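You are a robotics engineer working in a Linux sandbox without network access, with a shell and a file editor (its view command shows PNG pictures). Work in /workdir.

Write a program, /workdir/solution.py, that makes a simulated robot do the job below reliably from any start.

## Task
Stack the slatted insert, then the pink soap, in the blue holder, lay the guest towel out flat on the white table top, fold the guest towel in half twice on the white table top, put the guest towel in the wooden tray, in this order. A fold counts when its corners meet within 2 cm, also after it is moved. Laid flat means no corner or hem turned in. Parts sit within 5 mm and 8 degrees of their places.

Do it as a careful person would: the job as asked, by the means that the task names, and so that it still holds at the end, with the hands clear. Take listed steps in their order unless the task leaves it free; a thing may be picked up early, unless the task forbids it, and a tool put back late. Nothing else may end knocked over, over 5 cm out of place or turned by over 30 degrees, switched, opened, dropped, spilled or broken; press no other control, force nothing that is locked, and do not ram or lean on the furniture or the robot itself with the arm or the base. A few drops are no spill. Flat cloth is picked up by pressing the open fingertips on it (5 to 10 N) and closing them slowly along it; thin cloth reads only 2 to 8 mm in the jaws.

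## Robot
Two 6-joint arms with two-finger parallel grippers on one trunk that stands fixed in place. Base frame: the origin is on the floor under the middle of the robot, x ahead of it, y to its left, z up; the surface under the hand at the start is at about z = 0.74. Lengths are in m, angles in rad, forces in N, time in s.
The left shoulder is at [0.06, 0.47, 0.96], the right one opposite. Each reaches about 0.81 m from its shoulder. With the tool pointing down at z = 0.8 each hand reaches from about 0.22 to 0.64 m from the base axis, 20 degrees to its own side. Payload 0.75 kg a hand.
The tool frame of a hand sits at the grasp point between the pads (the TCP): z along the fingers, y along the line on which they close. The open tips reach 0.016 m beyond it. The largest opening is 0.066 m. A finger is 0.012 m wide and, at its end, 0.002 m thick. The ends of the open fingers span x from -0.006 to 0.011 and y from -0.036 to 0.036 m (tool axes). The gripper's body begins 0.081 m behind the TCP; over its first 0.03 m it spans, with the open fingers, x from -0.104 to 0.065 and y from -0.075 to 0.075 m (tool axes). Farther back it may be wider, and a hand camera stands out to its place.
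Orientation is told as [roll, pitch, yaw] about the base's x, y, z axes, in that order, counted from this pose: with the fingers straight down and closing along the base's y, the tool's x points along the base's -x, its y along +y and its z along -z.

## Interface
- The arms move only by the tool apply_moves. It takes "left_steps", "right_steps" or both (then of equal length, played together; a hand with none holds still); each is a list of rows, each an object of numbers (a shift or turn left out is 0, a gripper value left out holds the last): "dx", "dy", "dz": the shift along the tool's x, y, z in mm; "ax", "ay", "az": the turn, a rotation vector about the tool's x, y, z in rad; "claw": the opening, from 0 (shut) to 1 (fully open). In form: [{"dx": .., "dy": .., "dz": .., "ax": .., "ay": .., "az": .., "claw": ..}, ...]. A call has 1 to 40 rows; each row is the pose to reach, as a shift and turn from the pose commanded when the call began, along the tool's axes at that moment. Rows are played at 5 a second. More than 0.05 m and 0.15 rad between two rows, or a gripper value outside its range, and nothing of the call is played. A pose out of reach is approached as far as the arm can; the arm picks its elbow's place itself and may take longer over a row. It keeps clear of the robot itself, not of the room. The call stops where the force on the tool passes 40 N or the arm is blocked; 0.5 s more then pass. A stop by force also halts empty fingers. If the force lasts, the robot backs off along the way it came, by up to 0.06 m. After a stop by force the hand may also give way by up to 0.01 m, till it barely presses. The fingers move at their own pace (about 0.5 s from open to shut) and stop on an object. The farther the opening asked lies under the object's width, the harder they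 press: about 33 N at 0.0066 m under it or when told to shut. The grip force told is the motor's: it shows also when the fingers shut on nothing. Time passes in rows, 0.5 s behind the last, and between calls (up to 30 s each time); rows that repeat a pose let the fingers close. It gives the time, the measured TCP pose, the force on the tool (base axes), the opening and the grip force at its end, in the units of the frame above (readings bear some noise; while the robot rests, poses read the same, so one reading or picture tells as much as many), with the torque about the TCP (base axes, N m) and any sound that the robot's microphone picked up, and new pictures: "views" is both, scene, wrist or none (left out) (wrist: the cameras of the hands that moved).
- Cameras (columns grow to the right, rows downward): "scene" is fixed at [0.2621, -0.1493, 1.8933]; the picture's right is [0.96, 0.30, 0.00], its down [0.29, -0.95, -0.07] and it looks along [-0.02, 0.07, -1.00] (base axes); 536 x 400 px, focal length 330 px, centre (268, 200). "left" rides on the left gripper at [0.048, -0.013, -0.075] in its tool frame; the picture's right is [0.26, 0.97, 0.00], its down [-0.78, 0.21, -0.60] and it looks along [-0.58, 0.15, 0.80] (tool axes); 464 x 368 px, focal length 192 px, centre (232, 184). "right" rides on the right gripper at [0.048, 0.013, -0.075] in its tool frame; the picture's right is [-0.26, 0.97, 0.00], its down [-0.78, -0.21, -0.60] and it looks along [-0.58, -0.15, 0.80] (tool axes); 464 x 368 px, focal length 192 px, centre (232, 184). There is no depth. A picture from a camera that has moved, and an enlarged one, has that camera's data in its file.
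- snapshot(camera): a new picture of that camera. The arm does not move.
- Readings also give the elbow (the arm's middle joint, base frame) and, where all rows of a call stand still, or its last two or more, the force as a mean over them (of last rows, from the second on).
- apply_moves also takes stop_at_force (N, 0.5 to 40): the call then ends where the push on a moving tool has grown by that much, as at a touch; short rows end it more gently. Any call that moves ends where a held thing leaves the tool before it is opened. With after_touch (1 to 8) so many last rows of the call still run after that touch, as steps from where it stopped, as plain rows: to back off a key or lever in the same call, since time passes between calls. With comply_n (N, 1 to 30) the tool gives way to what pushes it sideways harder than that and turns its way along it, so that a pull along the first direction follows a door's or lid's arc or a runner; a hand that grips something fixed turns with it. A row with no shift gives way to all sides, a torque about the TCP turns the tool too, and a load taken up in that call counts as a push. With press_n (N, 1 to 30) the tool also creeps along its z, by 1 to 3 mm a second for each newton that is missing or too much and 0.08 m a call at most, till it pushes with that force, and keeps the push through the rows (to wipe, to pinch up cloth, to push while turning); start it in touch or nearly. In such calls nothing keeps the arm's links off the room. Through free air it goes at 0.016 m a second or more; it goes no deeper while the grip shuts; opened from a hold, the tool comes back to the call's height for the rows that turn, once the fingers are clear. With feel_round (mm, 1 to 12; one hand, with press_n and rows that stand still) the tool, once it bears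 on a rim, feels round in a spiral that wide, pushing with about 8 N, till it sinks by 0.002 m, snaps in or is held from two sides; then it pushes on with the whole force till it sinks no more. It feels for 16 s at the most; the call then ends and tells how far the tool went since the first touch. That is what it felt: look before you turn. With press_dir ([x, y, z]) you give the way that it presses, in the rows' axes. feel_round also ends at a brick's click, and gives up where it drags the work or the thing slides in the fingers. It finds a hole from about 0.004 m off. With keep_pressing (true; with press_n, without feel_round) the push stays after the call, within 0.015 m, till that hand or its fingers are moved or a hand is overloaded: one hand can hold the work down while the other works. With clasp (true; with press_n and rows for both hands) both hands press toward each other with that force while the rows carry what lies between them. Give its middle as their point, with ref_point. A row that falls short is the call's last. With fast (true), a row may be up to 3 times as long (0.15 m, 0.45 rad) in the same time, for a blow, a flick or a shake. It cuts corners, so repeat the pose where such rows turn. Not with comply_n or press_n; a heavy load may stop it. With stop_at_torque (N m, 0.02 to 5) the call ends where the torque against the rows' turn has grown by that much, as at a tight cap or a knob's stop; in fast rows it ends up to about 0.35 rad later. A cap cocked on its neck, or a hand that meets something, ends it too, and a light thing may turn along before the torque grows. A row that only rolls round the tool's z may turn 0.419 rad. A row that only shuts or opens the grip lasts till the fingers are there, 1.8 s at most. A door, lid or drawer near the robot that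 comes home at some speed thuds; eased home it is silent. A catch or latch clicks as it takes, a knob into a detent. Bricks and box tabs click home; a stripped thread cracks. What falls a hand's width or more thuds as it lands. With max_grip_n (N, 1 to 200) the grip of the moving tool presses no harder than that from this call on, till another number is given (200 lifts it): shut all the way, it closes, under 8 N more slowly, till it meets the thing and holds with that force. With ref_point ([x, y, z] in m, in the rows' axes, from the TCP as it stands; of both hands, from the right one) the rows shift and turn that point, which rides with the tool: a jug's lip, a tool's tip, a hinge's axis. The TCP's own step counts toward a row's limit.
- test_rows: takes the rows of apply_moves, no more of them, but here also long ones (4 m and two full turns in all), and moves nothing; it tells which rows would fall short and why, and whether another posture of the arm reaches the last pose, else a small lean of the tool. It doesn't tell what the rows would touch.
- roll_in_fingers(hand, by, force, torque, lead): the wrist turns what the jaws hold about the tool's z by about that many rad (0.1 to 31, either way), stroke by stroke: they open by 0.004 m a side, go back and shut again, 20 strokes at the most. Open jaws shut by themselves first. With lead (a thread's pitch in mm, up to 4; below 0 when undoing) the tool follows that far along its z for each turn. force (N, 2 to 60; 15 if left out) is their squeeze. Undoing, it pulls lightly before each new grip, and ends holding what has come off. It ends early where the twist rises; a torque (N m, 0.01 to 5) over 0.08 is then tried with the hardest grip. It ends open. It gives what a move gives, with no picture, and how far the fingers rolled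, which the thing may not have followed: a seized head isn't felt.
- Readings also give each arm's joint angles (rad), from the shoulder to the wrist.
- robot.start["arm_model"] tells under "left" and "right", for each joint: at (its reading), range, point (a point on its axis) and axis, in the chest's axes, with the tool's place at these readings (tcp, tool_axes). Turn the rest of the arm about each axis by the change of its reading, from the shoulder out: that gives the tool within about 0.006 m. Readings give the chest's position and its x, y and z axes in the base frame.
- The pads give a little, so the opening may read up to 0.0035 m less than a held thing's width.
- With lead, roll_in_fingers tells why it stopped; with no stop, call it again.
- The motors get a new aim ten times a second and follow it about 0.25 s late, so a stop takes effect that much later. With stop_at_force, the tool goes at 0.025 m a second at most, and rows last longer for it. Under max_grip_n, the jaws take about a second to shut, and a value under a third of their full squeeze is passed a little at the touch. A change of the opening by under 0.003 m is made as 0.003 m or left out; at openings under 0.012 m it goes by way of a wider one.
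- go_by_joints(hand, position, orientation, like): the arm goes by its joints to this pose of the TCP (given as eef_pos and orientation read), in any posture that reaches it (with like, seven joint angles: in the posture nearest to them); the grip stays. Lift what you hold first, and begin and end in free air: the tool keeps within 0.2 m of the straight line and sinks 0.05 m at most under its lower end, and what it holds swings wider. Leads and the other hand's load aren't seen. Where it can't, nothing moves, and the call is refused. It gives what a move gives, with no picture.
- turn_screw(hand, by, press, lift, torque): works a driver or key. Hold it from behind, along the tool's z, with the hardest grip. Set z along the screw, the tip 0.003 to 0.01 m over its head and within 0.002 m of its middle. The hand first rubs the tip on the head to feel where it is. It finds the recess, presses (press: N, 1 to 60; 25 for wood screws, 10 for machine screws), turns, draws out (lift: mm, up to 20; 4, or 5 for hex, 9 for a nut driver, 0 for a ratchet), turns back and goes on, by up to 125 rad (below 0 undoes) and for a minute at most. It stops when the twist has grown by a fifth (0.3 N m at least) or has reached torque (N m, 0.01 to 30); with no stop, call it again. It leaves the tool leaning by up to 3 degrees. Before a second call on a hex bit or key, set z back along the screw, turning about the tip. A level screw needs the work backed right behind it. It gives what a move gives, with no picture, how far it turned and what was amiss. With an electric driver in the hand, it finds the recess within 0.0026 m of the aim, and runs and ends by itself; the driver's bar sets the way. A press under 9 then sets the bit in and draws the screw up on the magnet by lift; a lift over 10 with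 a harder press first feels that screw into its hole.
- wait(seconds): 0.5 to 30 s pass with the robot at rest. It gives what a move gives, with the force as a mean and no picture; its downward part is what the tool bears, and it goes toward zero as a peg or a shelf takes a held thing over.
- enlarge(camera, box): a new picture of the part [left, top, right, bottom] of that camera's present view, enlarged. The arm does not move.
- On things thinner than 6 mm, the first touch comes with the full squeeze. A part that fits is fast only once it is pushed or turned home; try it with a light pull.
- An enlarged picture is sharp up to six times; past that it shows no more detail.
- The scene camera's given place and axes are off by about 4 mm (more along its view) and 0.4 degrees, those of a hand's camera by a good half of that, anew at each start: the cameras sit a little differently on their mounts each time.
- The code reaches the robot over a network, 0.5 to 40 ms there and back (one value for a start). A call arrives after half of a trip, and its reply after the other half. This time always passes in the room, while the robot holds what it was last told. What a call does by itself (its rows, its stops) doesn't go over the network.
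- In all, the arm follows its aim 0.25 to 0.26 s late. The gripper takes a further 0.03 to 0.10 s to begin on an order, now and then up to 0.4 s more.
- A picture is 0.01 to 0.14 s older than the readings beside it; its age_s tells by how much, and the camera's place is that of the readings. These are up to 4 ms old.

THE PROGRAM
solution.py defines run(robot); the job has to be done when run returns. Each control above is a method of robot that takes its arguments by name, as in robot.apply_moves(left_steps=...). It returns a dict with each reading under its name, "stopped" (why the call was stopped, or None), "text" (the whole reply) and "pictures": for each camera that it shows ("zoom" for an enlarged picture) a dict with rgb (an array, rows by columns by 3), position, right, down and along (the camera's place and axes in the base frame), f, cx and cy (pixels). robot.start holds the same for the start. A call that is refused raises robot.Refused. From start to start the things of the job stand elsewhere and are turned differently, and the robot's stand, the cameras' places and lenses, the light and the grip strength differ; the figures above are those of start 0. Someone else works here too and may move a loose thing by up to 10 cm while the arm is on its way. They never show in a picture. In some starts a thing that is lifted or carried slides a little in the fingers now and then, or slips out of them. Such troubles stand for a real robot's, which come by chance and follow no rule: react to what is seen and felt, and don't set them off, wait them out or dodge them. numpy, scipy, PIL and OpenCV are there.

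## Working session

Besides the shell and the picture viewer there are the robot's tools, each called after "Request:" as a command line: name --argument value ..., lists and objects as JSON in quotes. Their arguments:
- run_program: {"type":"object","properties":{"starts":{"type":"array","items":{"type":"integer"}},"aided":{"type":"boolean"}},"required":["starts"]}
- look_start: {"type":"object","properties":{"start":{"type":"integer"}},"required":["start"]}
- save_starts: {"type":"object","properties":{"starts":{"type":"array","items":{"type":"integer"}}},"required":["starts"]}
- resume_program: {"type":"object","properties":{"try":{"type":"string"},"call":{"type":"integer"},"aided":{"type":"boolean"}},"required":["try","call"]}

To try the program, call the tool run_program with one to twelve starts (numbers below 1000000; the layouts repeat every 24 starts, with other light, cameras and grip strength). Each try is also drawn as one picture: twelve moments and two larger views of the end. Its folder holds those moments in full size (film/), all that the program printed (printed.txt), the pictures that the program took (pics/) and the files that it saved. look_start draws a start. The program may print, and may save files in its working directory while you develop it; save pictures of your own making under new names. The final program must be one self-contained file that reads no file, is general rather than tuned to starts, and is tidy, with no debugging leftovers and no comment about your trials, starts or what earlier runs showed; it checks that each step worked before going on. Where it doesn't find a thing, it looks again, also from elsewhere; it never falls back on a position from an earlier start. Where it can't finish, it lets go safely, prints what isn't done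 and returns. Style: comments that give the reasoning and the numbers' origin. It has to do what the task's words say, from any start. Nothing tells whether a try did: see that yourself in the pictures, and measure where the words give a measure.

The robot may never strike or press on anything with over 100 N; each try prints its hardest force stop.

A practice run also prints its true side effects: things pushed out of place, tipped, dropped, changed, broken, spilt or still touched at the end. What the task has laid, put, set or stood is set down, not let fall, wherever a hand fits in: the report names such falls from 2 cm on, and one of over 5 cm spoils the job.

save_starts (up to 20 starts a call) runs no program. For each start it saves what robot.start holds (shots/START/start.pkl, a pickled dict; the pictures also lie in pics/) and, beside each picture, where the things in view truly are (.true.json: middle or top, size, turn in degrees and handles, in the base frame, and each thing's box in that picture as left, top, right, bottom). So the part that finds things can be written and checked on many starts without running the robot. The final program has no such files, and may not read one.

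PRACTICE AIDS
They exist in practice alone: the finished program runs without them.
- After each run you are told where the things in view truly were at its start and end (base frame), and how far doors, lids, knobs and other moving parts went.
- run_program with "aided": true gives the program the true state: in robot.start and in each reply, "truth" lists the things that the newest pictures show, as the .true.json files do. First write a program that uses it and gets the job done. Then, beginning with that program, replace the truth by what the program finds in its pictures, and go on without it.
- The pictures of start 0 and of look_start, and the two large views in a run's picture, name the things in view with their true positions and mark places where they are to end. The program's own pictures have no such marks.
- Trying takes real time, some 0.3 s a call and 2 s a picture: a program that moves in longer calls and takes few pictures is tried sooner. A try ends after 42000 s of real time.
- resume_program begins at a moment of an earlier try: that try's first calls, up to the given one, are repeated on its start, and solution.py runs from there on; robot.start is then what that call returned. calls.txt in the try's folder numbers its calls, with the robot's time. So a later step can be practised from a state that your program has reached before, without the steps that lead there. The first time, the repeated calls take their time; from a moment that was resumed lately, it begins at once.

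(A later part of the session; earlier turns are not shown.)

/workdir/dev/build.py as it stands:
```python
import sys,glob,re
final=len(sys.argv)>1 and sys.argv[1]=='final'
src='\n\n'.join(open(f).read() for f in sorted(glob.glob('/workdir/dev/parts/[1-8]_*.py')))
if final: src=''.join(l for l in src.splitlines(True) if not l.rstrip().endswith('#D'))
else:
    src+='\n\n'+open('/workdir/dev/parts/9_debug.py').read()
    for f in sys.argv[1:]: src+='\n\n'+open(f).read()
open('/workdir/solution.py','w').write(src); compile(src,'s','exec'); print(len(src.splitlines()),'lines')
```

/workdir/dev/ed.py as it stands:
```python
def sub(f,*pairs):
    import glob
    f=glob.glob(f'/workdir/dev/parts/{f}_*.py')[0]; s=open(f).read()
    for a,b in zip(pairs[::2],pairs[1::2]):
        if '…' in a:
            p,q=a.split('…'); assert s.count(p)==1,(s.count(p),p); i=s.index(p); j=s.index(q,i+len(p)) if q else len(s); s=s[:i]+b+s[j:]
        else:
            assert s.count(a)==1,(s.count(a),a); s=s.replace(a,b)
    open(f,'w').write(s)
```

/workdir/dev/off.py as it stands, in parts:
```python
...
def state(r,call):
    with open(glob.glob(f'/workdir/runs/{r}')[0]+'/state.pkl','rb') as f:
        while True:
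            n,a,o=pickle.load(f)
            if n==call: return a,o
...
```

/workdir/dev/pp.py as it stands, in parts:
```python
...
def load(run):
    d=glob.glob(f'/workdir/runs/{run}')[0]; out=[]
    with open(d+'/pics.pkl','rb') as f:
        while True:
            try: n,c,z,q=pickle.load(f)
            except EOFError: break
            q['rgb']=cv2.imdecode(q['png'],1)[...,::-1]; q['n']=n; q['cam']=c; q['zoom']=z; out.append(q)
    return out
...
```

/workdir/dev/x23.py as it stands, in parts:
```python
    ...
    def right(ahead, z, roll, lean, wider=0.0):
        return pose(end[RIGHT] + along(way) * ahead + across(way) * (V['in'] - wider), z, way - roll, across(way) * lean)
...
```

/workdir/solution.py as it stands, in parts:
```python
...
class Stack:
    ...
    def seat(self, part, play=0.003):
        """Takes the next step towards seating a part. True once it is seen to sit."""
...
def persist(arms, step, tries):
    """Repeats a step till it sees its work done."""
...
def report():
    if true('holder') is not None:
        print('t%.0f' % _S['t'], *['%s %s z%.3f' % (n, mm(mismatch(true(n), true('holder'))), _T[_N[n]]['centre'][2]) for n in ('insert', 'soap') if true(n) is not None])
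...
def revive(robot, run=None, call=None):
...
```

```bash
cd /workdir; tail -n +19 runs/320_start327/log.txt | cut -c1-150; python3 dev/sm.py 319 | cut -c200-700; python3 dev/f2.py 319
```

```text
69/79 survey scene h [619, 462, 554] 0.74 e[1, -1, 13] i [621, 463, 527] 1.00 e[0, -1, 3] s [570, 60, -678] 0.95 e[4, -2, 3]
72/79 survey scene h [619, 462, 554] 0.73 e[1, -1, 13] i [621, 463, 524] 1.00 e[0, -1, 1] s [570, 60, -680] 0.95 e[4, -2, 1]
72/79 slide soap left [ 0.57   0.06   0.766 -0.678  0.248 -0.2  ] [ 0.5    0.14   0.766 -0.678  0.156 -0.125]
.3/-0.30 .600:Q10 .622:Q10 T13 push | t881 insert [1,17] z0.754 soap [3,0] z0.776 Done.
8z779 .631:Q9 M9/15 .651:Q9 .669:Q10 n9.7 n8.6/-0.28 .708:Q17 T18 push | t1027 insert [2,17] z0.754 soap [2,0] z0.776 Done.
 .g59/89z783 .428:Q19 M19/23 REDO D .D ..543:F1(-4,-7)(16,-17) .g59/76z783 .592:Q9 M8/13 .611:Q9 n10.6 n8.6/-0.29 .645:Q14 .661:Q14 T16 push | t937 insert [2,17] z0.754 soap [4,17] z0.776 Done.
did not take cloth ..g29/104z794 600:!pinch did not take cloth ..g25/120z790 ..g23/88z789 ..g52/85z774 .726:Q105 M? REDO D .D .826:!pinch did not take cloth 831:anch .845:!pinch did not take cloth ..885:!row 20 (left hand): held thing left tool; co .905:!pinch did not take cloth ..D .D | cap
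.683:Q11 M12/11 .702:Q11 n11.5 n9.5/-0.29 .738:Q12 .756:Q11 T11 push | t1120 insert [2,17] z0.754 soap [1,17] z0.776 Done.
.D .D ...572:F1(-4,-7)(16,-18) .g38/71z791 602:!pinch did not take cloth ..g24/98z791 639:!pinch did not take cloth ..g50/87z790 .698:Q15 M14/21 REDO D .D .D .D .D .D .884:!pinch did not take cloth ..923:!pinch did not take cloth .945:!pinch did not take cloth .. | cap
8:!pinch did not take cloth ..g61/82z785 .810:Q22 M? REDO D .D .D .D .D | cap
/88z783 .686:Q21 M22/26 REDO D .D .D ..822:F1(-3,-8)(7,-14) .g65/88z783 .868:Q14 M14/18 REDO D .D .D | cap
 278:!jaws did not close on insert ci 290:!jaws did not close on insert ci ci ci ci ci ci ci ci ci ci 439:!jaws did not close on insert ci 453:!jaws did not close on insert ci 468:!jaws did not close on insert ci push | t704 insert [7,17] z0.754 soap [398,1222] z0.753 Not done: the insert in the holder; the soap on the insert; the towel laid out,folded twice and in the tray
(8,-14) .g78/81z785 .884:Q18 M18/16 .903:Q18 n10.5 n9.3/-0.26 .937:Q15 .957:Q15 T16 push | t1399 insert [1,0] z0.754 soap [3,17] z0.776 Done.
5 M24/28 REDO D .D .D .D .D . | cap
 z0.754 soap [3,0] z0.776 Done.
319s201:409 F1(-4,-6)(7,-12) g55/112 len192@-57 210x141 | -6,0 12,0 -4,1 Q18
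319s201:631 F1(-10,-7)(16,-18) g61/78 len194@-61 204x141 | -6,7 2,3 -3,-1 Q9 | -6,7 2,3 -3,-1 Q9 | -7,7 2,2 -4,-2 Q10 n n | -9,15 3,2 -4,9 Q17
319s215:428 F1(1,-8)(7,-10) g59/89 len193@-52 211x138 | -6,1 13,2 -4,0 Q19
319s215:592 F1(-4,-7)(16,-17) g59/76 len194@-62 200x141 | -8,4 -1,7 -5,4 Q9 | -8,4 -1,7 -5,4 Q9 n n | -10,10 1,6 -2,7 Q14 | -9,11 1,6 -2,6 Q14
319s218:328 F1(3,-1)(7,-13) g49/81 len192@-50 206x148 | -3,-4 11,-7 -1,-6 Q14
319s218:726 F1(-3,-7)(8,-12) g52/85 len193@-58 209x145 | -5,3 12,0 -92,-6 Q105
319s220:357 F1(-3,-7)(0,-10) g51/78 len199@-42 207x141 | -5,2 6,-3 -8,-2 Q13 | -5,2 6,-3 -8,-2 Q13 n n | -7,10 8,-5 -7,-2 Q21 | -8,10 7,-5 -9,-2 Q21
319s220:683 F1(2,-7)(16,-17) g67/83 len193@-57 202x141 | -7,-3 -1,2 -3,-9 Q11 | -7,-3 -1,2 -3,-9 Q11 n n | -8,-2 2,4 -8,2 Q12 | -8,-2 1,4 -9,2 Q11
319s222:367 F1(17,3)(10,-9) g52/81 len199@-37 208x145 | 1,-15 5,-5 -27,3 Q33
319s222:698 F1(-4,-7)(16,-18) g50/87 len199@-40 209x140 | -7,4 5,-4 -8,-5 Q15
319s224:294 F1(16,4)(8,-13) g61/89 len195@-49 199x142 | 1,-17 -4,2 -6,-2 Q19
319s224:518 F1(12,2)(0,-7) g61/97 len196@-39 205x143 | 2,-13 7,-16 -10,-7 Q19
319s224:810 F1(10,2)(2,-7) g61/82 len195@-42 208x147 | 2,-12 12,-17 -9,-14 Q22
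319s227:351 F1(-6,-3)(3,-15) g54/105 len195@-45 203x139 | -5,4 5,3 -5,0 Q10 | -5,4 5,3 -5,0 Q10 | -4,4 4,2 -5,0 Q10 n n | -4,12 7,2 -6,5 Q15 | -4,11 5,2 -7,4 Q13
319s227:686 F1(7,2)(9,-13) g58/88 len194@-57 210x142 | 0,-8 11,-11 -9,-5 Q21
319s227:868 F1(-3,-8)(7,-14) g65/88 len194@-70 198x142 | -9,3 -13,-7 -8,-1 Q14
319s24:331 F1(-1,-7)(3,-7) g59/74 len193@-50 213x141 | -6,1 17,-5 -2,-2 Q24
319s24:543 F1(4,-7)(10,-14) g59/80 len195@-64 199x143 | -5,-4 3,-8 -3,-7 Q8 | -5,-4 3,-8 -3,-7 Q8 n n | -7,-2 2,-6 -6,-3 Q10 | -6,-2 2,-6 -8,-3 Q10

319s341:348 F1(3,2)(8,-11) g42/81 len192@-55 212x145 | -2,-4 13,-7 -8,-2 Q22
319s341:670 F1(-3,-8)(9,-14) g45/78 len192@-50 209x143 | -8,-1 7,-8 -6,-11 Q17
319s341:884 F1(6,-1)(8,-14) g78/81 len195@-61 203x149 | -3,-6 3,-13 -2,-18 Q18 | -3,-6 3,-13 -2,-18 Q18 n n | -5,-3 5,-8 -8,0 Q15 | -5,-3 3,-8 -10,0 Q15
319s353:667 F1(5,-3)(16,-15) g54/94 len194@-43 202x144 | -5,-4 6,-9 -7,-22 Q23
319s353:855 F1(-11,-6)(16,-19) g48/72 len193@-70 201x157 | -6,8 6,-6 1,-16 Q25
319s370:511 F1(3,0)(3,-10) g43/95 len194@-49 202x142 | 0,-3 5,-7 -7,-4 Q13 | 0,-3 5,-7 -7,-3 Q13 | -1,-3 5,-6 -8,-2 Q13 n n | -2,12 7,-3 -7,4 Q16 | -2,12 7,-3 -7,3 Q18
```

```bash
cd /workdir; cat > dev/x34.py <<'E'
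def run(robot):
    arms, eyes, towel, stack = revive(robot, '319_start327', 65)
    print(persist(arms, lambda: stack.seat('insert'), 9)); report()
E
python3 dev/build.py dev/x34.py; for r in runs/311_start155 runs/311_start162; do stat -c '%y' $r/solution.py $r/log.txt; tail -1 $r/calls.txt; done; nproc; cat dev/parts/5_towel.py
```

```text
1681 lines
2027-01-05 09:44:23.179620543 +0000
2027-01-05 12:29:40.741326871 +0000
3450 5345.7 s go_by_joints
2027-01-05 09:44:23.300452020 +0000
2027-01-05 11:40:41.501202899 +0000
2608 3971.4 s go_by_joints
2
# ------------------------------------------------------------------ the towel

Tip = namedtuple('Tip', 'xy inward angle')
HALF_SPAN = 0.185  # of the hands on a long side: taut enough to hang flat, and too slack to draw a ridge in the hem
CORNER_DEPTH = 0.015  # a pinch nearer to the corner loses it, a deeper one leaves a kink
RETRIES = (0.0, 0.005, -0.003, 0.010)  # added to a pinch's depth after so many misses, as the same pinch would miss again
# The holds on the end of the once folded towel: how far in from the end and from the side, how far turned inward, how far
# leaning forward, how far rolled, and how much deeper after each miss.
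# The left hand closes across the two free corners, which binds them into one cone.
# The crease is too stiff to buckle, so the right hand closes along it and beside it, with its near finger on the table.
# Any deeper, its pleat would leave a flap too long to spring open.
Hold = namedtuple('Hold', 'ahead inward toe lean roll deeper')
END_HOLDS = {LEFT: Hold(0.022, 0.020, 0.7, 0.4, 0.0, 0.005), RIGHT: Hold(0.016, 0.035, 1.55, 0.68, -0.13, 0.001)}
MEETING = 0.019  # the task's 2 cm between corners, less the error of measuring
# How the four layers, lowest first, shift along and across the towel on the way to the tray.
CARRY_SHIFTS = np.array([(-0.001, 0.007), (0, 0), (0.002, 0), (-0.001, 0.003)])


def tips(outline, bluntest=2.0):
    """The corners of an outline that are sharper than that angle, judged over twelve points to either side."""
    back, ahead = np.roll(outline, 12, 0) - outline, np.roll(outline, -12, 0) - outline
    angles = np.arctan2(cross(ahead, back), np.sum(ahead * back, 1)) % (2 * np.pi)
    sharpest = np.min([np.roll(angles, k) for k in range(-12, 13)], 0)
    return [Tip(outline[k], heading(ahead[k]) + angles[k] / 2, angles[k])
            for k in np.flatnonzero((angles == sharpest) & (angles < bluntest))]


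def hem_contrast(cloth, a, b):
    """How clearly an edge shows along the middle of the way from a to about b, where it shows least."""
    share, normal = np.linspace(0.3, 0.7, 30)[:, None], across(heading(b - a))
    bows, skews = (g.reshape(-1, 1, 1) for g in np.meshgrid(np.linspace(-0.012, 0.012, 9), np.linspace(-0.03, 0.03, 21)))
    lines = a + share * (b - a) + (4 * share * (1 - share) * bows + share * skews) * normal
    light = [cloth.view.sample(cloth.view.light, lines + normal * side, cloth.z) for side in (-0.003, 0, 0.003)]
    return np.nan_to_num(np.ptp(np.reshape(light, (3, -1, 6, 5)).mean(3), axis=0)).min(1).max()


def lies_flat(cloth):
    """Whether the outline is the whole rectangle: full in area, with no side short and no corner missing."""
    corners = quadrangle(cloth.outline)
    sides = np.linalg.norm(np.roll(corners, -1, 0) - corners, axis=1)
    missing = cKDTree(cloth.outline).query(corners)[0]
    log('  sides', mm(sides), mm(missing))  #D
    return (area(cloth.outline) > 0.96 * TOWEL_LENGTH * TOWEL_WIDTH and missing.max() < 0.010 and
            np.all(sides > np.tile([TOWEL_LENGTH - 0.018, TOWEL_WIDTH - 0.008], 2)))


def lies_folded(cloth, folds):
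    """Whether the outline has the size of so many clean folds. Corners that miss each other add
    half of the miss to the size across the crease, and all of it to the size along the crease."""
    spot, length, width = bounding_box(cloth.outline)
    u, v = ((cloth.outline - spot[:2]) @ np.array([along(spot[2]), across(spot[2])]).T).T
    ends = [np.ptp(v[abs(u - side * (length / 2 - 0.025)) < 0.006]) for side in (-1, 1)]
    log('  size', folds, mm([length, width]), mm(ends), area(cloth.outline) / length / width)  #D
    if folds == 1 and not cloth.own[np.argmax(cloth.outline[:, 0])]:  # the strip runs out of the picture
        return 0.125 < width < 0.160
    if folds == 1 and not all(0.120 < end < 0.150 for end in ends):
        return False
    least, most = {1: ((0.385, 0.125), (0.420, 0.160)), 2: ((0.180, 0.125), (0.215, 0.168))}[folds]
    return least[0] < length < most[0] and least[1] < width < most[1] and area(cloth.outline) > 0.85 * length * width


def prongs(view, corner):
    """Seen from the side, each layer of a folded corner ends in an upright edge, 4 mm tall like the cloth.
    Gives the direction across the line of sight, and the reach in that direction and the height of each such edge."""
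    out, pitch = across(heading(corner - view.origin[:2])), 0.00025
    steps = np.arange(-0.04, 0.04, pitch)
    reach, height = np.meshgrid(steps, TABLE_Z + 0.015 + steps)
    mask = view.sample(view.mask('towel'), corner + reach[..., None] * out, height[..., None]) > 0.5
    profile = np.where(mask, reach, -1).max(1)
    upright = (abs(np.roll(profile, 2) - np.roll(profile, -2)) < 3.5 * pitch) & (profile > max(profile.max() - 0.026, -0.04))
    rows = np.flatnonzero(upright)
    edges = [run for run in np.split(rows, np.flatnonzero(np.diff(rows) > 1) + 1) if len(run) * pitch > 0.001]
    layers = [part for run in edges for part in np.array_split(run, int(len(run) * pitch / 0.004 + 0.8))]
    return out, [(profile[part].mean(), steps[part].mean()) for part in layers]


def triangulated(sights):
    """Where the four corners lie against each other, from the prongs of those three sights that agree best; None if none do."""
    best = 0.0015, None
    # Four layers stand up to 3 cm high. A higher pile rests on a kinked corner, which would pass for two.
    plain = [(out, seen) for out, seen in sights if 3 < len(seen) < 7 and seen[-1][1] - seen[0][1] < 0.031]
    for three in combinations(plain, 3):
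        outs = np.array([out for out, _ in three])
        for choice in product(*(combinations(seen, 4) for _, seen in three)):
            reach, height = np.moveaxis(choice - np.mean(choice, 1, keepdims=True), 2, 0)
            places = np.linalg.pinv(outs) @ reach
            misfit = abs(outs @ places - reach).max() * 2 + np.ptp(height, axis=0).max() / 4
            if misfit < best[0]:
                best = misfit, places.T
    log('  prongs', [len(s[1]) for s in sights], best[0] * 1000, best[1] is not None and mm(best[1][1:] - best[1][0]))  #D
    return best[1]


def spread_of(corners):
    return max(dist(a, b) for a, b in combinations(corners, 2))


def nipping_pose(xy, z, way, gap):
    """Pointing along a way as flatly as the gripper's body allows, one finger over the other, with the lower tip at that place."""
    half, lean = gap / 2 + 0.002, 0.9
    return pose(xy + along(way) * half * np.cos(lean), z + half * np.sin(lean), way - np.pi / 2, along(way) * lean)


class Towel:
    """Spreads, folds and stows the towel. It is worked with its long sides along y, where both hands reach it."""

    def __init__(self, arms, eyes):
        self.arms, self.eyes = arms, eyes
        self.find_tray()
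        self.near = max(0.255, eyes.near_edge + 0.012)  # nearer than that, the grippers would meet the robot's platform
        self.stack = None  # where the holder stands
        self.last_held = None
        self.folds = self.misses = self.lays = 0
        self.approved, self.expected = False, None  # whether the corners were seen to meet; how they should lie in the tray
        # The towel's stiffness decides where a fold lands, so these two aims are corrected by each fold that misses.
        self.half_length = 0.192  # of the second fold's lower half: half of the towel, less what the bend takes up
        self.leftward = 0.0  # of the second fold's upper half
        self.facing = 0.0  # about where the folded towel points, with its first crease on the right
        log('zone', self.middle, self.near, eyes.left_edge)  #D

    def find_tray(self):
        """Looks where the tray stands now, and marks out the room to work in beside it."""
        self.tray = self.eyes.find(['tray'], ['tray'])['tray']
        beside_tray = shell('tray', self.tray, 0)[:, 1].max() + 0.03
        self.middle = max(beside_tray + TOWEL_LENGTH / 2, 0.0)  # y of the flat towel
        self.lane = max(beside_tray + TOWEL_WIDTH / 4 + 0.01, 0.0)  # y of the strip, once it is turned along x

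    def needs(self, holder, slack=0.0):
        """Whether a holder at that spot would be in the way: of the turned strip, of the
        fingers round the flat towel, or of the towel drawn to the left."""
        x, y, _ = shell('holder', holder, 0).min(0) + slack
        return x < (0.71 if y < self.lane + 0.10 else self.near + 0.33 if y < self.middle + 0.26 else 0.52)

    def sight_tray(self):
        """Ties the right hand to the map by the tray, from two sides, as cloth is too vague for a first tie."""
        self.find_tray()
        near_end = self.tray[:2] - along(wrap(self.tray[2], np.pi)) * 0.09
        for yaw in (0.0, 1.6):
            self.eyes.hover(RIGHT, pose(near_end, 0, yaw), 'tray', self.tray, height=0.13)
        return True

    def leaning_forward(self, hand, p):
        """The pose, leaning as far as the reach asks in the one way that keeps the fingertips level; or None."""
        leaned = (p + np.r_[0, 0, 0, 0, along(p[3]) * lean] for lean in np.arange(0, 0.7, 0.05))
        return next((q for q in leaned if reachable(hand, shifted(q, *-self.arms.bias[hand][6:]))), None)

    def pinching_pose(self, hand, tip, either_way=False):
        """Front towards the cloth, closing across the corner; where the reach asks for it, the hand turns away from its
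        shoulder by up to 0.8 rad. None if that is not enough. Turned right about, it leaves a twist in the corner."""
        xy = tip.xy + along(tip.inward) * (CORNER_DEPTH + RETRIES[self.misses % 4])
        out = azimuth(hand, xy)
        if xy[0] < 0.25 or dist(xy, self.stack) < 0.09:
            return None
        fronts = (tip.inward, tip.inward + np.pi) if either_way else (tip.inward,)
        poses = (self.leaning_forward(hand, pose(xy, TABLE_Z, yaw)) for front in fronts
                 for yaw in out + np.linspace(np.clip(wrap(front - out), -2.7, 2.7), 0, 20) if abs(wrap(yaw - front)) < 0.8)
        return next((p for p in poses if p is not None and not self.on_rim(p)), None)

    def on_rim(self, p):
        """Whether an open fingertip would come down within 12 mm of the tray's rim."""
        fingers = p[:2] - self.tray[:2] + np.outer([-0.03, 0, 0.03], across(p[3]))
        outside = abs(fingers @ np.array([along(self.tray[2]), across(self.tray[2])]).T) - np.array(SHAPES['tray'][:2]) / 2
        return outside.max(1).max() > -0.018 and outside.max(1).min() < 0.012

    def approach(self, cloth, poses, gap, apart=0.0):
        """Ties the hands to the cloth from above: a camera that leans far sees the edge too glancingly."""
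        arms = self.arms
        over = {h: pose(p[:2] - p[4:] * 0.03 + [0, apart * SIDE[h]], p[2] + 0.06, p[3], p[4:] * [0.45, 0.2]) for h, p in poses.items()}
        arms.move({h: [at_height(p, max(min(arms.aim[h][2], 0.90), 0.83)), p] for h, p in over.items()}, gap=gap)
        for h, p in poses.items():
            self.eyes.tie_to_cloth(h, cloth, p)

    def pinch(self, cloth, poses, layers=1):
        """Presses the open fingertips down, closes them, and makes sure that they hold cloth. A second
        layer comes along only with the full opening and a press that keeps it from sliding under the first."""
        arms, (gap, force, apart) = self.arms, (0.059, 6.0, 0.0) if layers == 1 else (OPEN, 10.0, 0.04)
        gap, force = _S.pop('pinch', (gap, force))  #D
        self.approach(cloth, poses, gap, apart)
        arms.move({h: shifted(p, dz=0.03) for h, p in poses.items()}, step=0.015)
        arms.move({h: shifted(p, dz=0.007 + 0.011 * np.linalg.norm(p[4:])) for h, p in poses.items()}, step=0.005)
        arms.bear(poses, force)
        log('  pinch', *[(h[0], mm(p), mm(arms.where(h) - p)[:3], arms.reply[h + '_contact_force'][2]) for h, p in poses.items()])  #D
        arms.jaws(poses, 0.0)
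        arms.move({h: shifted(arms.aim[h], dz=0.02 * layers) for h in poses}, step=0.01)
        log('  gaps', mm([arms.gap(h) * 10 for h in poses]))  #D
        if layers == 2: self.eyes.view(LEFT); log('NOTE', 'g' + '/'.join(str(mm(arms.gap(h) * 10)) for h in poses) + 'z%d' % mm(np.sort(corners()[..., -1].ravel())[-2:][0]))  #D
        self.misses += 1
        if any(arms.gap(h) < 0.0025 * layers - 0.001 for h in poses):  # each layer reads 2.5 mm or more
            raise Setback('the pinch did not take the cloth')
        self.misses = 0

    def abreast(self, path, toe, half=HALF_SPAN):
        """Takes both hands side by side through some (x, z), their fronts turned inward by toe."""
        self.arms.move({h: [pose([x, self.middle + half * SIDE[h]], z, -toe * SIDE[h]) for x, z in path] for h in HANDS})

    def release(self, hands=HANDS):
        arms, hands = self.arms, sorted(self.arms.holding & set(hands))
        self.last_held = np.mean([arms.aim[h][:2] for h in hands], 0)
        arms.move({h: at_height(arms.aim[h], min(arms.aim[h][2], 0.775)) for h in hands}, step=0.01)
        arms.jaws(hands, 0.04)
        arms.move({h: shifted(arms.aim[h], dz=0.04) for h in hands}, step=0.01)

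    def join_in(self, hand, choose):
        """While one hand holds on, the other pinches the tip that choose finds in a new picture. False if there is none."""
        for _ in range(3):
            self.arms.park([hand])
            cloth = self.eyes.cloth(TABLE_Z + LAYER)
            check_cloth(cloth)  #D
            tip = cloth and choose(cloth)
            p = tip and self.pinching_pose(hand, tip, either_way=True)
            if p is None:
                break
            with suppress(Setback):
                self.pinch(cloth, {hand: p})
                return True
            self.arms.jaws([hand], OPEN)
        return False

    def take_diagonal(self, cloth, inside):
        """Hangs the towel from a tip and draws it along the table. What trails last is a true corner, and if it lies
        a diagonal away (0.48, less the pinch and some slack), so is the held tip: then the right hand takes it too."""
        arms, middle = self.arms, cloth.outline.mean(0) if inside is None else inside
        away_from = middle if self.last_held is None else self.last_held
        found = sorted(tips(cloth.outline), key=lambda tip: -dist(tip.xy, away_from)) if inside is None else []
        choices = ((h, self.pinching_pose(h, tip)) for h in HANDS for tip in found + [Tip(middle, azimuth(h, middle), 0)])
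        hand, p = next(((h, p) for h, p in choices if p is not None), (None, None))
        if hand is None:
            raise Setback('the towel is out of reach')
        self.last_held = p[:2]
        self.pinch(cloth, {hand: p})
        x = max(0.32, self.eyes.near_edge + 0.13)  # what hangs down must not slip over the table's edge
        if hand == RIGHT:  # it can only bring the towel over to the left hand
            arms.move({RIGHT: [pose((p[:2] + [0.42, -0.2]) / 2, 1.1, (p[3] + 1.2) / 2),
< truncated lines 242-369 >
...BLE_Z + 0.010) for h in HANDS}, 0.012)
        arms.move({h: on_strip(h, 0, TABLE_Z + 0.018) for h in HANDS}, step=0.008)
        arms.bear(HANDS, 3.0)
        self.facing = (spot[2] + goal[2]) / 2  # near enough, wherever the move may stop
        arms.move({h: [on_strip(h, k / 6, arms.aim[h][2]) for k in range(1, 7)] for h in HANDS}, step=0.01, force=3.0)
        arms.move({h: shifted(arms.aim[h], dz=0.05) for h in HANDS}, step=0.015)

    def far_end(self, z):
        """The strip's far left corner and its heading. The hems are wavy, so the heading is taken from the crease."""
        drawn = self.eyes.cloth(z)
        check_cloth(drawn)  #D
        if drawn is None:
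            raise Setback('the strip does not show')
        outline = drawn.outline[drawn.own & (drawn.outline[:, 0] > drawn.outline[:, 0].max() - 0.15)]
        if len(outline) < 120 or not 0.46 < outline[:, 0].max() < 0.57:
            raise Setback('the strip has not come along')
        crease = outline[(outline[:, 1] < outline[:, 1].min() + 0.03) & (outline[:, 0] < outline[:, 0].max() - 0.02)]
        way = wrap(heading(fit_line(crease)[1]), np.pi) if len(crease) > 20 else 0.0
        u, v = outline @ along(way), outline @ across(way)
        u, v = u[u > u.max() - 0.04], v[u > u.max() - 0.04]
        return along(way) * np.median(u[np.argsort(abs(v - v.max() + 0.04))[:25]]) + across(way) * v.max(), way

    def lower_half(self, corner, way, z):
        """The length from the fold to the strip's far end, which may have slid ahead; None if the fold is hidden."""
        view = self.eyes.view('scene', corner - along(way) * 0.1 - across(way) * 0.07, 0.15)
        edge = np.vstack(view.contours('towel') + [np.zeros((0, 2))])
        seen = view.ground(edge, z) - corner
        u = seen[view.own(edge) & (abs(seen @ across(way) + 0.045) < 0.03)] @ along(way)
        fold, end = u[u < -0.17], u[u > -0.008]
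        log('  half', len(fold), len(end), len(fold) and mm(np.median(fold)), len(end) and mm(np.median(end)), mm(self.arms.aim[LEFT][0] - corner[0]))  #D
        return (np.median(end) if len(end) > 5 else 0.0) - np.median(fold) if len(fold) > 5 else None

    def fold_across(self, cloth):
        """Lifts the strip's near end by both corners, draws it back till the hands reach the far end too,
        and turns it over like a page, the hands rolling along with the cloth."""
        arms, (near_left, near_right, far_right, far_left) = self.arms, quadrangle(cloth.outline)
        end, way = {LEFT: near_left, RIGHT: near_right}, heading(far_left + far_right - near_left - near_right)

        def at(hand, ahead, z, turned=0.0, wider=0.0):
            hold, side = END_HOLDS[hand], SIDE[hand]
            xy, yaw = end[hand] + along(way) * ahead + across(way) * side * (wider - hold.inward), way - side * hold.toe
            p = rolled(pose(xy, z, yaw, along(yaw) * hold.lean), hold.roll + 0.85 * turned)
            return p - [0, 0, 0, 0, 0, (0.1 + 0.2 * side) * turned]  # fingers that point inward let the corners fall outward

        self.pinch(cloth, {h: at(h, hold.ahead + hold.deeper * (self.misses % 3), TABLE_Z + 0.003) for h, hold in END_HOLDS.items()}, layers=2)
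        arms.move({h: [at(h, 0.02, 0.87), at(h, 0.24 - near_left[0], 0.915, 0.1)] for h in HANDS}, step=0.02)
        corner, way = self.far_end(cloth.z)
        log('  end', mm(corner), way, mm([arms.gap(h) * 10 for h in HANDS]))  #D
        # The right hand leads by 8 mm; else the left one would pull alone, and turn the lower half.
        goal = corner + across(way) * self.leftward
        end = {LEFT: goal + across(way) * 0.005, RIGHT: goal + along(way) * 0.008 - across(way) * (dist(near_left, near_right) + 0.002)}
        path = [(-0.21, 0.895, 0.5), (-0.14, 0.85, 0.85), (-0.09, 0.785, 1.0)]
        # Let go, the end springs 5 to 8 cm ahead of the hands, so it is the fold's place that tells where it
        # will land. The fold rolls on by about half of the hands' way, and they go on till it is at the middle.
        for _ in range(8):
            arms.move({h: [at(h, *stage) for stage in path] for h in HANDS}, step=0.02)
            ahead, length = path[-1][0], self.lower_half(corner, way, cloth.z)
            further = min(-0.06 if length is None else ahead + 1.1 * (length - self.half_length), -0.04)
            if further < ahead + 0.002:
                break
            path = [(further, 0.785, 1.0)]
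        arms.jaws(HANDS, 0.04)
        self.folds, self.facing = 2, 0.0
        arms.move({h: [at(h, ahead + 0.045, 0.80, 0.8, 0.01), at(h, 0, 0.85, 0.5, 0.03)] for h in HANDS}, step=0.012)

    def shove(self, hand, cloth, goal):
        """Slides and turns the folded towel under 3 N from the open fingertips; its layers cling together and keep their places."""
        arms, spot = self.arms, self.spot_of(cloth)
        turn = wrap(goal[2] - spot[2])
        yaw = azimuth(hand, spot) - turn / 2
        self.approach(cloth, {hand: pose(spot, TABLE_Z + 0.02, yaw)}, OPEN)
        arms.move({hand: pose(spot, TABLE_Z + 0.028, yaw)}, step=0.006)
        arms.bear([hand], 3.0)
        arms.move({hand: pose(goal, arms.aim[hand][2], yaw + turn)}, step=0.008, force=3.0)
        self.facing = goal[2]
        arms.move({hand: shifted(arms.aim[hand], dz=0.05)}, step=0.015)

    def spot_of(self, cloth):
        """The folded towel's middle, and its heading towards the end where the four corners are to meet."""
        spot = bounding_box(cloth.outline)[0]
        return np.r_[spot[:2], self.facing + wrap(spot[2] - self.facing, np.pi)]

    def free_corner(self, cloth):
        """Where the four corners of the twice folded towel are to meet, and its axes."""
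        spot, (_, length, width) = self.spot_of(cloth), bounding_box(cloth.outline)
        axes = np.array([along(spot[2]), across(spot[2])])
        return spot[:2] + np.array([length, width]) / 2 @ axes, axes

    def approve(self, cloth):
        """Measures the four corners, from low pictures taken on an arc round them, and starts over
        unless they meet now and will still meet after the shift that the way to the tray brings."""
        arms, spot, (corner, axes), sights = self.arms, self.spot_of(cloth), self.free_corner(cloth), []
        arc = [pose(corner - along(yaw) * 0.25, TABLE_Z + 0.009, yaw, along(yaw) * lean) for yaw, lean in np.linspace((-1.2, 0.3), (-0.55, 0.15), 4)]
        home = np.array([0.395, self.lane, 0.0])
        if abs(spot[2]) > 0.25 or spot[0] < 0.375 or dist(spot, home) > (0.015 if dist(arc[0], self.stack) < 0.125 else 0.08):
            self.shove(LEFT if spot[1] > 0 else RIGHT, cloth, home)
            return
        arms.move({LEFT: at_height(arc[0], 0.87)}, gap=OPEN)
        for p in arc:
            arms.move({LEFT: p}, step=0.015)
            self.eyes.view(LEFT)
            view = self.eyes.view(LEFT, corner, 0.045)
            sights.append(prongs(view, corner))
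            with open('low.pkl', 'ab') as o: _pk.dump((_S['n'], view.origin, view.axes, view.white, corner, spot[2], corners()), o)  #D
        found = triangulated(sights)
        if found is not None:  # else a corner lies so far in that the others hide it
            self.expected = found @ axes.T + CARRY_SHIFTS
            self.approved = spread_of(found) < MEETING and spread_of(self.expected) < MEETING - 0.001
            # Most of a miss of the upper half is chance, so only a quarter of it is made up for.
            ahead, left = (self.expected[2:] - self.expected[:2]).mean(0) / 4
            self.half_length = np.clip(self.half_length + ahead / 2, 0.187, 0.199)
            self.leftward = np.clip(self.leftward - left, -0.012, 0.012)
        log('NOTE', 'M?' if found is None else 'M%d/%d' % (mm(spread_of(found)), mm(spread_of(self.expected))))  #D
        log('  aims', mm([self.half_length, self.leftward]))  #D
        if 'anyway' in _S: self.approved = _S['anyway'](self)  #D
        if not self.approved:
            arms.park()
            self.start_over(cloth)

    def spread_in_tray(self, cloth):
        """How far the corners lie apart in the tray, whose rim hides them from the side. A picture from right above shows
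        those that stick out; the others are placed against the foremost one as they were measured on the table."""
        corner, axes = self.free_corner(cloth)
        yaw, z = azimuth(RIGHT, corner) + 2.4, TABLE_Z + 0.013  # with the camera on the far side of the fingers
        self.arms.move({RIGHT: pose(corner + along(yaw) * 0.024, 0.845, yaw, along(yaw) * -0.25)}, gap=OPEN)
        self.eyes.view(RIGHT)
        view = self.eyes.view(RIGHT, corner, 0.06)
        with open('top.pkl', 'ab') as o: _pk.dump((_S['n'], view.origin, view.axes, view.white, corner, axes, corners(), self.expected), o)  #D
        outlines = [resampled(anticlockwise(view.ground(contour, z)), 0.0002) for contour in view.contours('towel')[:1]]
        found = np.array([tip.xy for outline in outlines for tip in tips(outline, 2.35) if dist(tip.xy, corner) < 0.04])
        if not len(found):
            raise Setback('the corners do not show')
        placed = [c - c[np.argmax(c @ [1, 0.25])] for c in (found @ axes.T, self.expected)]
        log('  top', mm(placed[0]), mm(placed[1])); log('NOTE', 'T%d' % mm(spread_of(np.vstack(placed))))  #D
        return spread_of(np.vstack(placed))

    def start_over(self, cloth):
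        """Gives up folds that do not count. A pinch at a corner would lift all layers as they are, so the
        towel is taken by the face of its top layer, some centimetres inside the free corner."""
        spot, ahead = self.spot_of(cloth), 0.06 if self.folds == 2 else -0.14
        self.folds, self.approved = 0, False
        log('NOTE', 'REDO')  #D
        self.spread(cloth, spot[:2] + along(spot[2]) * ahead + across(spot[2]) * 0.025)

    def nip(self, cloth, crease, way):
        """Works the lower finger under the two creases and brings the upper one down on them.
        Where it has not got under both, it goes deeper."""
        arms, gap = self.arms, 0.05

        def at(depth, z, opening=gap):
            return nipping_pose(crease + along(way) * depth, z, way, opening)

        before = at(-0.02, TABLE_Z + 0.005)
        arms.move({RIGHT: pose(before, 0.92, before[3], before[4:] / 3)})
        self.approach(cloth, {RIGHT: before}, gap)
        arms.move({RIGHT: shifted(before, dz=0.025)}, step=0.015)
        arms.move({RIGHT: before}, step=0.006)
        arms.settle(RIGHT)
        arms.bear([RIGHT], 0.5)
        table = TABLE_Z + 0.005 + arms.aim[RIGHT][2] - before[2]
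        for depth in (0.014, 0.022, 0.030):
            arms.creep(RIGHT, at(depth, table), gap)
            for opening in (0.038, 0.026, 0.016):  # by stages, so that the lower tip stays where it is
                arms.move({RIGHT: at(depth, table + 0.001, opening)}, step=0.003, gap=opening)
            arms.jaws([RIGHT], 0.0)
            log('  nip', '%.1f' % (arms.gap(RIGHT) * 1000))  #D
            if arms.gap(RIGHT) > 0.0075:  # one crease reads 5 mm, both read 9 to 11
                return
        raise Setback('the jaws did not take all layers')

    def carry(self, cloth):
        """Draws the towel by its creased long side low over the tray's rim; lifted clear, it would sag and bunch."""
        arms, (spot, _, width) = self.arms, bounding_box(cloth.outline)
        end, ahead = self.spot_of(cloth)[2], 0.015  # the open end drags more, so the grip is that much nearer to it
        self.approved = False  # a nip that fails may shift the layers
        self.nip(cloth, spot[:2] - across(end) * width / 2 + along(end) * ahead, end + np.pi / 2)
        arms.move({RIGHT: at_height(arms.aim[RIGHT], 0.81)}, step=0.015)
        self.tray = self.eyes.survey('scene', ['tray']).get('tray', self.tray)  # it may have been moved meanwhile
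        axis = wrap(self.tray[2], np.pi)

        def over_tray(leftward, z, lean):
            return pose(self.tray[:2] + along(axis) * ahead + across(axis) * leftward, z, axis, across(axis) * lean)

        # The slanting jaws bite 17 mm deeper into the top layer than into the bottom one, whose slack the rim
        # would wipe out to the free edge. Turning the hand past upright bends the layers so as to take that slack up.
        arms.move({RIGHT: [over_tray(0.14, 0.81, 0.18), over_tray(0.09, 0.81, -0.3)]}, step=0.013)
        log('  nip', '%.1f/%.2f' % (arms.gap(RIGHT) * 1000, arms.where(RIGHT)[5]))  #D
        if arms.gap(RIGHT) < 0.0055:
            raise Setback('the towel has slipped')
        arms.move({RIGHT: [over_tray(-0.03, 0.81, -0.3), over_tray(-0.053, 0.775, 0.7)]}, step=0.012)
        arms.jaws([RIGHT], 0.03)
        arms.move({RIGHT: [over_tray(-0.08, 0.80, 0.7), over_tray(-0.10, 0.88, 0.4)]}, step=0.015)

    def step(self):
        """Takes the next step that the towel's look calls for. True once it is seen to lie folded in the tray."""
        cloth = self.eyes.find_cloth(TABLE_Z + LAYER * (1 + self.folds))
        flat = lies_flat(cloth)
        rel(self.folds)  #D
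        if self.folds and not lies_folded(cloth, self.folds):
            self.start_over(cloth)
            return False
        if self.folds == 2:
            return self.stow(cloth)
        poses = flat and self.far_corners(cloth)
        spot, goal = self.spot_of(cloth), np.array([0.485, self.lane, 0.0])
        if self.folds == 1 and -0.012 < spot[0] - goal[0] and np.all(abs(spot - goal) < [0.04, 0.025, 0.12]):
            self.fold_across(cloth)
        elif self.folds == 1:
            self.wheel(cloth, goal)
        elif poses:
            self.fold_lengthwise(cloth, poses)
        else:
            self.spread(cloth)
        return False

    def stow(self, cloth):
        self.find_tray()
        spot, axis = self.spot_of(cloth), wrap(self.tray[2], np.pi)
        extent = abs((cloth.outline - self.tray[:2]) @ np.array([along(axis), across(axis)]).T).max(0)
        log('  extent', mm(extent), mm(wrap(spot[2] - axis, np.pi)))  #D
        if np.all(extent < np.array(SHAPES['tray'][:2]) / 2 - 0.006):  # inside its 6 mm walls
            if self.spread_in_tray(cloth) < MEETING:
                return True
            self.start_over(cloth)
            return False
        # Both hands reach the start of the carry, and the flat-lying gripper, 15 cm long, fits between towel and tray.
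        start = np.r_[0.40, max(0.04, self.tray[1] + (0.34 + (0.40 - self.tray[0]) * np.sin(axis)) / np.cos(axis)), axis / 2]
        beside = (spot - self.tray)[:2] @ across(axis)
        if abs(beside) < 0.07:
            self.shove(RIGHT, cloth, np.r_[self.tray[:2], axis])
        elif not self.approved:
            self.approve(cloth)
        elif abs(wrap(spot[2] - start[2])) > 0.3 or spot[1] > start[1] + 0.03 or beside < 0.31:
            self.shove(LEFT if spot[1] > 0 else RIGHT, cloth, start)
        else:
            self.carry(cloth)
        return False
```

Request:
resume_program --try "319_start327" --call 65 --aided true

```text
start 327: the program crashed; ended at 76 s after 2 calls; force stops 0; side effects: none; picture: runs/321_start327/film.png
truly, at the start (base frame, m): soap holder middle [0.584, 0.303, 0.748], turned 10.0 degrees; slatted insert middle [0.502, 0.54, 0.748], turned -108.0 degrees; guest soap middle [0.566, 0.062, 0.753], turned 141.0 degrees; guest towel middle [0.363, 0.311, 0.761], its own corners [[0.356, 0.411, 0.743], [0.321, 0.282, 0.743], [0.313, 0.253, 0.793], [0.448, 0.411, 0.743]], 26% lying open; white table top top [0.57, 0.03, 0.74], turned -90.0 degrees; towel tray top [0.497, -0.204, 0.746], turned -78.0 degrees; wooden tray middle [0.497, -0.204, 0.751], turned -78.0 degrees
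truly, at the end (base frame, m): soap holder middle [0.617, 0.461, 0.748], turned 31.0 degrees; slatted insert middle [0.622, 0.463, 0.754], turned -149.0 degrees; guest soap middle [0.566, 0.062, 0.753], turned 141.0 degrees; guest towel middle [0.363, 0.311, 0.761], its own corners [[0.356, 0.411, 0.743], [0.321, 0.282, 0.743], [0.313, 0.253, 0.793], [0.448, 0.411, 0.743]], 26% lying open; white table top top [0.57, 0.03, 0.74], turned -90.0 degrees; towel tray top [0.497, -0.204, 0.746], turned -78.0 degrees
Traceback (most recent call last):
  File "solution.py", line 1680, in run
    arms, eyes, towel, stack = revive(robot, '319_start327', 65)
                               ~~~~~~^^^^^^^^^^^^^^^^^^^^^^^^^^^
  File "solution.py", line 1649, in revive
    n, a, objs = _pk.load(f)
                 ~~~~~~~~^^^
EOFError: Ran out of input
```

```bash
cd /workdir; sed -n '/def far_corners/,/def wheel/p' dev/parts/5_towel.py; sed -n 1,24p dev/parts/9_debug.py; sed -n 48,80p dev/parts/9_debug.py; python3 - <<'E'
import pickle,sys
sys.path.insert(0,'/workdir')
import solution
import __main__
for k,v in vars(solution).items():
    if not k.startswith('__'): setattr(__main__,k,v)
f=open('runs/319_start327/state.pkl','rb'); ns=[]
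try:
    while len(ns)<60: ns.append(pickle.load(f)[0])
except Exception as e: print(repr(e))
print(ns)
E
```

```text
    def far_corners(self, cloth):
        """Pinching poses for the flat towel's far side. They go by its very tips, as the hem between them bows by up to 1 cm."""
        _, _, right, left = quadrangle(cloth.outline)
        inward = {h: heading(right - left) - np.pi / 2 + SIDE[h] * np.pi / 4 for h in HANDS}
        poses = {h: self.pinching_pose(h, Tip(cloth.outline[np.argmin(cloth.outline @ along(way))], way, 0)) for h, way in inward.items()}
        return poses if all(p is not None for p in poses.values()) else None

    def corner_ahead(self, hand):
        """The corner of the lower layer, which a hand's camera sees just beyond the corner that the hand holds."""
        view, aim = self.eyes.view(hand), self.arms.aim[hand]
        edge = np.vstack(view.contours('towel') + [np.zeros((0, 2))])
        seen = view.ground(edge, TABLE_Z + LAYER) - aim[:2]
        seen = seen[(seen[:, 0] > 0.005) & (np.linalg.norm(seen, axis=1) < 0.2)]
        if len(seen) < 20:
            raise Setback('the lower layer does not show')
        return aim[:2] + seen[np.argmax(seen @ [1, SIDE[hand]])]

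    def fold_lengthwise(self, cloth, poses):
        """Lifts the far side, lays the lower half down as it hangs, and doubles back over it. A side that is
        simply turned over rolls its hem and springs out by 4 cm; this way the hem stays flat."""
        arms, toe, half = self.arms, 1.9, HALF_SPAN + 0.007  # any slacker, the strip comes out bowed
        self.pinch(cloth, poses)
        path = [(0.225, 0.82), (0.17, 1.03), (0.30, 1.03), (0.30, 1.03), (0.29, 1.0), (0.26, 0.985), (0.15, 0.98), (0.10, 0.93), (0.08, 0.90)]
        self.abreast([(self.near + x, z) for x, z in path], toe, half)
        # The upper layer will be the inner one of the second fold and have 2 cm to spare at the left end, so it is laid
        # short there. At the right end it is laid 1 cm over, which the lower layer makes up when it is drawn to the tray;
        # that hand keeps a little higher, so that its layer does not settle early and drag the lower one along.
        allowance, lift = {LEFT: (0.0, -0.015), RIGHT: (0.009, -0.015)}, {LEFT: 0.0, RIGHT: 0.008}
        if 'vary' in _S: _S['vary'](allowance, lift)  #D
        for stages in ([(-0.118, 0.89), (-0.108, 0.85), (-0.07, 0.82), (-0.05, 0.80)], [(-0.025, 0.775), (-0.005, 0.756)]):
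            lower = {h: self.corner_ahead(h) for h in HANDS}
            log('  lower', mm(list(lower.values())), mm(corners())); _S['z'] = corners()[..., -1]  #D
            middle = (lower[LEFT][1] + lower[RIGHT][1]) / 2
            goals = {h: shifted(pose([lower[h][0], middle + half * SIDE[h]], 0, -toe * SIDE[h]), *allowance[h]) for h in HANDS}
            arms.move({h: [shifted(goals[h], x, 0, z + lift[h] * (z > 0.79)) for x, z in stages] for h in HANDS}, step=0.015)
        log('  down', mm([arms.where(h)[:2] for h in HANDS]), mm(corners()))  #D
        self.release()
        self.folds, self.facing = 1, -np.pi / 2

    def wheel(self, cloth, goal):
import pickle as _pk
np.set_printoptions(precision=3, suppress=True, linewidth=200)
_T, _S = {}, {'t': 0, 'n': 0}
_N = {'holder': 'soap holder', 'insert': 'slatted insert', 'soap': 'guest soap', 'tray': 'wooden tray'}
def mm(v): return (np.asarray(v) * 1000).round().astype(int).tolist()
def log(*a):
    with open('log.txt', 'a') as f: print('%d/%.0f' % (_S['n'], _S['t']), *[round(float(x), 3) if isinstance(x, float) else x for x in a], file=f)
class spy:
    def __init__(s, r): s.r = r; s.start = r.start; s.Refused = r.Refused
    def __getattr__(s, k):
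        def f(**a):
            z = getattr(s.r, k)(**a); _S['n'] += 1; _S['t'] = z.get('time_s', _S['t']); _T.update({t['name']: t for t in z.get('truth') or []})
            for c, p in (z.get('pictures') or {}).items():
                q = {k: v for k, v in p.items() if k != 'rgb'}; q['png'] = cv2.imencode('.jpg', np.asarray(p['rgb'])[..., ::-1], [1, 95])[1]; q['truth'] = z.get('truth')
                with open('pics.pkl', 'ab') as o: _pk.dump((_S['n'], a.get('camera', c), c == 'zoom', q), o)
            a_ = _S.get('arms')
            if a_ and k == 'snapshot':
                with open('state.pkl', 'ab') as o: _pk.dump((_S['n'], {k: v for k, v in vars(a_).items() if k not in ('robot', 'reply')}, [{k: v for k, v in vars(x).items() if k not in ('robot', 'arms', 'eyes', 'towel', 'whole', 'grid')} for x in _S.get('objs', [])]), o)
            return z
        return f
def true(n):
    t = _T.get(_N[n]); return None if t is None else np.r_[t['centre'][:2], np.radians(t['yaw']) + (np.pi / 2 if n == 'tray' else 0)]
def check(camera, best):
    log('survey', camera, *['%s %s %.2f%s' % (n[0], mm(s), sc, '' if true(n) is None else ' e%s' % mm(np.r_[s[:2] - true(n)[:2], wrap(s[2] - true(n)[2], np.pi)])) for n, (s, sc) in best.items()])
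def rel(tag=''):
    c = corners()
    if c.ndim < 2 or tag == 0 or (tag == 1 and np.ptp(c[:, 0]) > .2): return
    if tag == 1:
        c = np.c_[c, _S.get('z', c[:, 2])][np.argsort(c[:, 1])]; r, l = (p[np.argsort(p[:, 3])][:, :3] for p in (c[:2], c[2:])); log('  FOLD1 right', mm(r[1] - r[0]), 'left', mm(l[1] - l[0])); return
    c = c[np.argsort(c[:, 2])]
    log('  REL', tag, mm(c[0]), mm(c[1:] - c[0]), 'max', mm(max(dist(a, b) for a, b in combinations(c, 2))))
def peek(eyes, h, tag):
    eyes.view(h); eyes.view('scene', eyes.arms.aim[h], .2); log('  peek', tag, mm(eyes.arms.where(h)), mm(eyes.arms.where(h) - eyes.arms.aim[h]), mm(corners()))
def which(robot, points):
    h = next((t for t in robot.start.get('truth') or [] if t['name'] == 'white table top'), None); t = robot.start['time_s']
    def when(p): return next(float(re.findall(r'[\d.]+', l)[1]) for l in open(f'/workdir/runs/{p[0]}/calls.txt') if re.findall(r'\d+', l)[:1] == [str(p[1])])
    import re
    return min(points, key=lambda p: abs(when(p) - t))
def widths(c):
    s, l, w = bounding_box(c.outline); d = (c.outline - s[:2]) @ np.array([along(s[2] % np.pi), across(s[2] % np.pi)]).T
    log('  widths', mm([np.ptp(d[abs(d[:, 0] - k * (l / 2 - .022)) < .006, 1]) for k in (-1, -.8, -.4, 0, .4, .8, 1)]), mm(l))
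[8, 13, 33, 38, 40, 46, 47, 53, 63, 67, 81, 85, 95, 99, 110, 114, 127, 131, 142, 146, 157, 161, 172, 176, 189, 193, 205, 209, 222, 226, 237, 241, 251, 255, 266, 270, 283, 287, 295, 299, 310, 314, 325, 329, 337, 341, 353, 357, 367, 371, 385, 389, 400, 404, 415, 419, 427, 431, 444, 448]
```

```bash
cd /workdir/dev; python3 - <<'E'
from ed import sub
sub(5, "so these two aims are", "so these three aims are",
"""        self.half_length = 0.192  #""", """        self.overlap = 0.0  # of the first fold's upper layer at its left end
        self.half_length = 0.192  #""",
"""        # The upper layer will be the inner one of the second fold and have 2 cm to spare at the left end, so it is laid
        # short there. At the right end it is laid 1 cm over, which the lower layer makes up when it is drawn to the tray;
""", """        # The upper layer will be the inner one of the second fold and have 2 cm to spare at the left end, so it is laid to
        # the right. At that end it is also laid 6 mm over, which the lower layer makes up when it is drawn to the tray;
""",
"{LEFT: (0.0, -0.015), RIGHT: (0.009, -0.015)}", "{LEFT: (self.overlap, -0.015), RIGHT: (0.006, -0.018)}",
"""        if found is not None:  # else a corner lies so far in that the others hide it
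            self.expected""", """        if found is None:  # a corner lies so far in that the others hide it, most easily the lowest
            self.overlap = max(self.overlap - 0.003, -0.009)
        else:
            self.expected""",
"Most of a miss of the upper half is chance", "Most of a miss is chance",
"""            self.leftward = np.clip(self.leftward - left, -0.012, 0.012)
""", """            self.leftward = np.clip(self.leftward - left, -0.012, 0.012)
            self.overlap = np.clip(self.overlap + (found[0] - found[1]) @ axes[1] / 4, -0.009, 0.004)
""")
E
cat sm.py f2.py | head -50; cd ..; sed -i "s/'319_start327', 65/'319_start327', 63/" dev/x34.py; python3 dev/build.py dev/x34.py
```

```text
"sm.py run-prefix... : one short block per try"
import sys,glob,re
for a in sys.argv[1:]:
  for d in sorted(glob.glob(f'/workdir/runs/{a}*'),key=lambda d:(d.split('_start')[0],int(d.split('start')[1]))):
    L=open(d+'/log.txt').read().splitlines(); o=[]
    for l in L:
        n=l.split('/')[0]; t=re.sub(r', ',',',l.split(' ',1)[1].strip())
        if t.startswith('FOLD1'): o.append(n+':F1'+''.join('(%s,%s)'%m for m in re.findall(r'\[(-?\d+),(-?\d+),',t)))
        elif t.startswith('REL'): o.append(n+':Q'+t.split()[-1])
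        elif t.startswith('SETBACK'): o.append(n+':!'+t[8:].replace('the ','').replace('move stopped: stopped in ','')[:44])
        elif t.startswith('!!') and 'None' in t[:16]: o.append(n+':reach')
        elif t.startswith('reanchor'): o.append(n+':anch')
        elif t.startswith(('carry','slide')): o.append(t[0]+t.split()[1][0])
        elif t.startswith('span'): o.append('D')
        elif t.startswith('sides'): o.append('.')
        elif t.startswith('nip'): o.append('n'+t.split()[1])
        elif t.startswith('push'): o.append('push')
        elif t.startswith('NOTE'): o.append(t[5:])
    oo=[]
    for x in o:
        k=x.split(':',1)[-1]
        if k not in ('.','D') and (k[0]=='!' or k in('reach','anch') or k[0]=='Q') and [y.split(':',1)[-1] for y in oo[-14:]].count(k)>=3: continue
        if x=='.' and oo[-1:]==['.']: oo[-1]='..'; continue
        if x=='.' and oo and set(oo[-1])=={'.'}: oo[-1]+='.'; continue
        oo.append(x)
    o=oo
    P=[p for p in open(d+'/printed.txt').read().splitlines() if not p.startswith('Setback')]
    print('*',d.split('/')[-1].replace('_start','s'),L[-1].split()[0],' '.join(o).replace('. ','.'),'|',' '.join(P[-2:]).replace(', ',','))
"f2.py runs : fold details in the quarter's own axes (u along, v left), layers L1..L4 relative to L2"
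import sys,glob,re,json,numpy as np
for a in sys.argv[1:]:
  for d in sorted(glob.glob(f'/workdir/runs/{a}*')):
    L=open(d+'/log.txt').read().splitlines(); order=None; C=None; out=''; half=''
    for l in L:
        n=l.split('/')[0]; t=l.split(' ',1)[1].strip()
        if t.startswith('cloth') and 'TRUE' in t:
            v=re.findall(r'\[\[.*\]\]|\[[^\[\]]*\]',t); spot,size,C=[np.array(json.loads(x)) for x in v]
        if t.startswith('lower'): Z=np.array(json.loads(t[t.index(']] ')+3:]))[:,2]
        if t.startswith('FOLD1'): f1='F1'+''.join('(%s,%s)'%m for m in re.findall(r'\[(-?\d+), (-?\d+),',t))
        if t.startswith('NOTE g'): g=t[5:].split('z')[0]
        if t.startswith('end ['):
            if 'Z' not in dir(): Z=C[:,2]; f1=''
            far=np.flatnonzero(C[:,0]>400); near=np.flatnonzero(C[:,0]<=400)
            order=list(far[np.argsort(Z[far])])+list(near[np.argsort(-Z[near])]); first=True
        if t.startswith('half'): v=t.split(); half='len%s@%s'%(int(v[4])-int(v[3]),v[5])
        if t.startswith('REL 2') and order:
            an=spot[2]/1000; R=np.array([[np.cos(an),np.sin(an)],[-np.sin(an),np.cos(an)]]); c=((C[order]-C[order[1]])[:,:2]@R.T).round().astype(int)
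            if first: out+='\n%s:%s %s %s %s %dx%d'%(d.split('/')[-1].replace('_start','s'),n,f1,g,half,*size); first=False
            out+=' | '+' '.join('%d,%d'%tuple(c[k]) for k in (0,2,3))+' Q'+t.split()[-1]
        if t.startswith('nip'): out+=' n'
1685 lines
```

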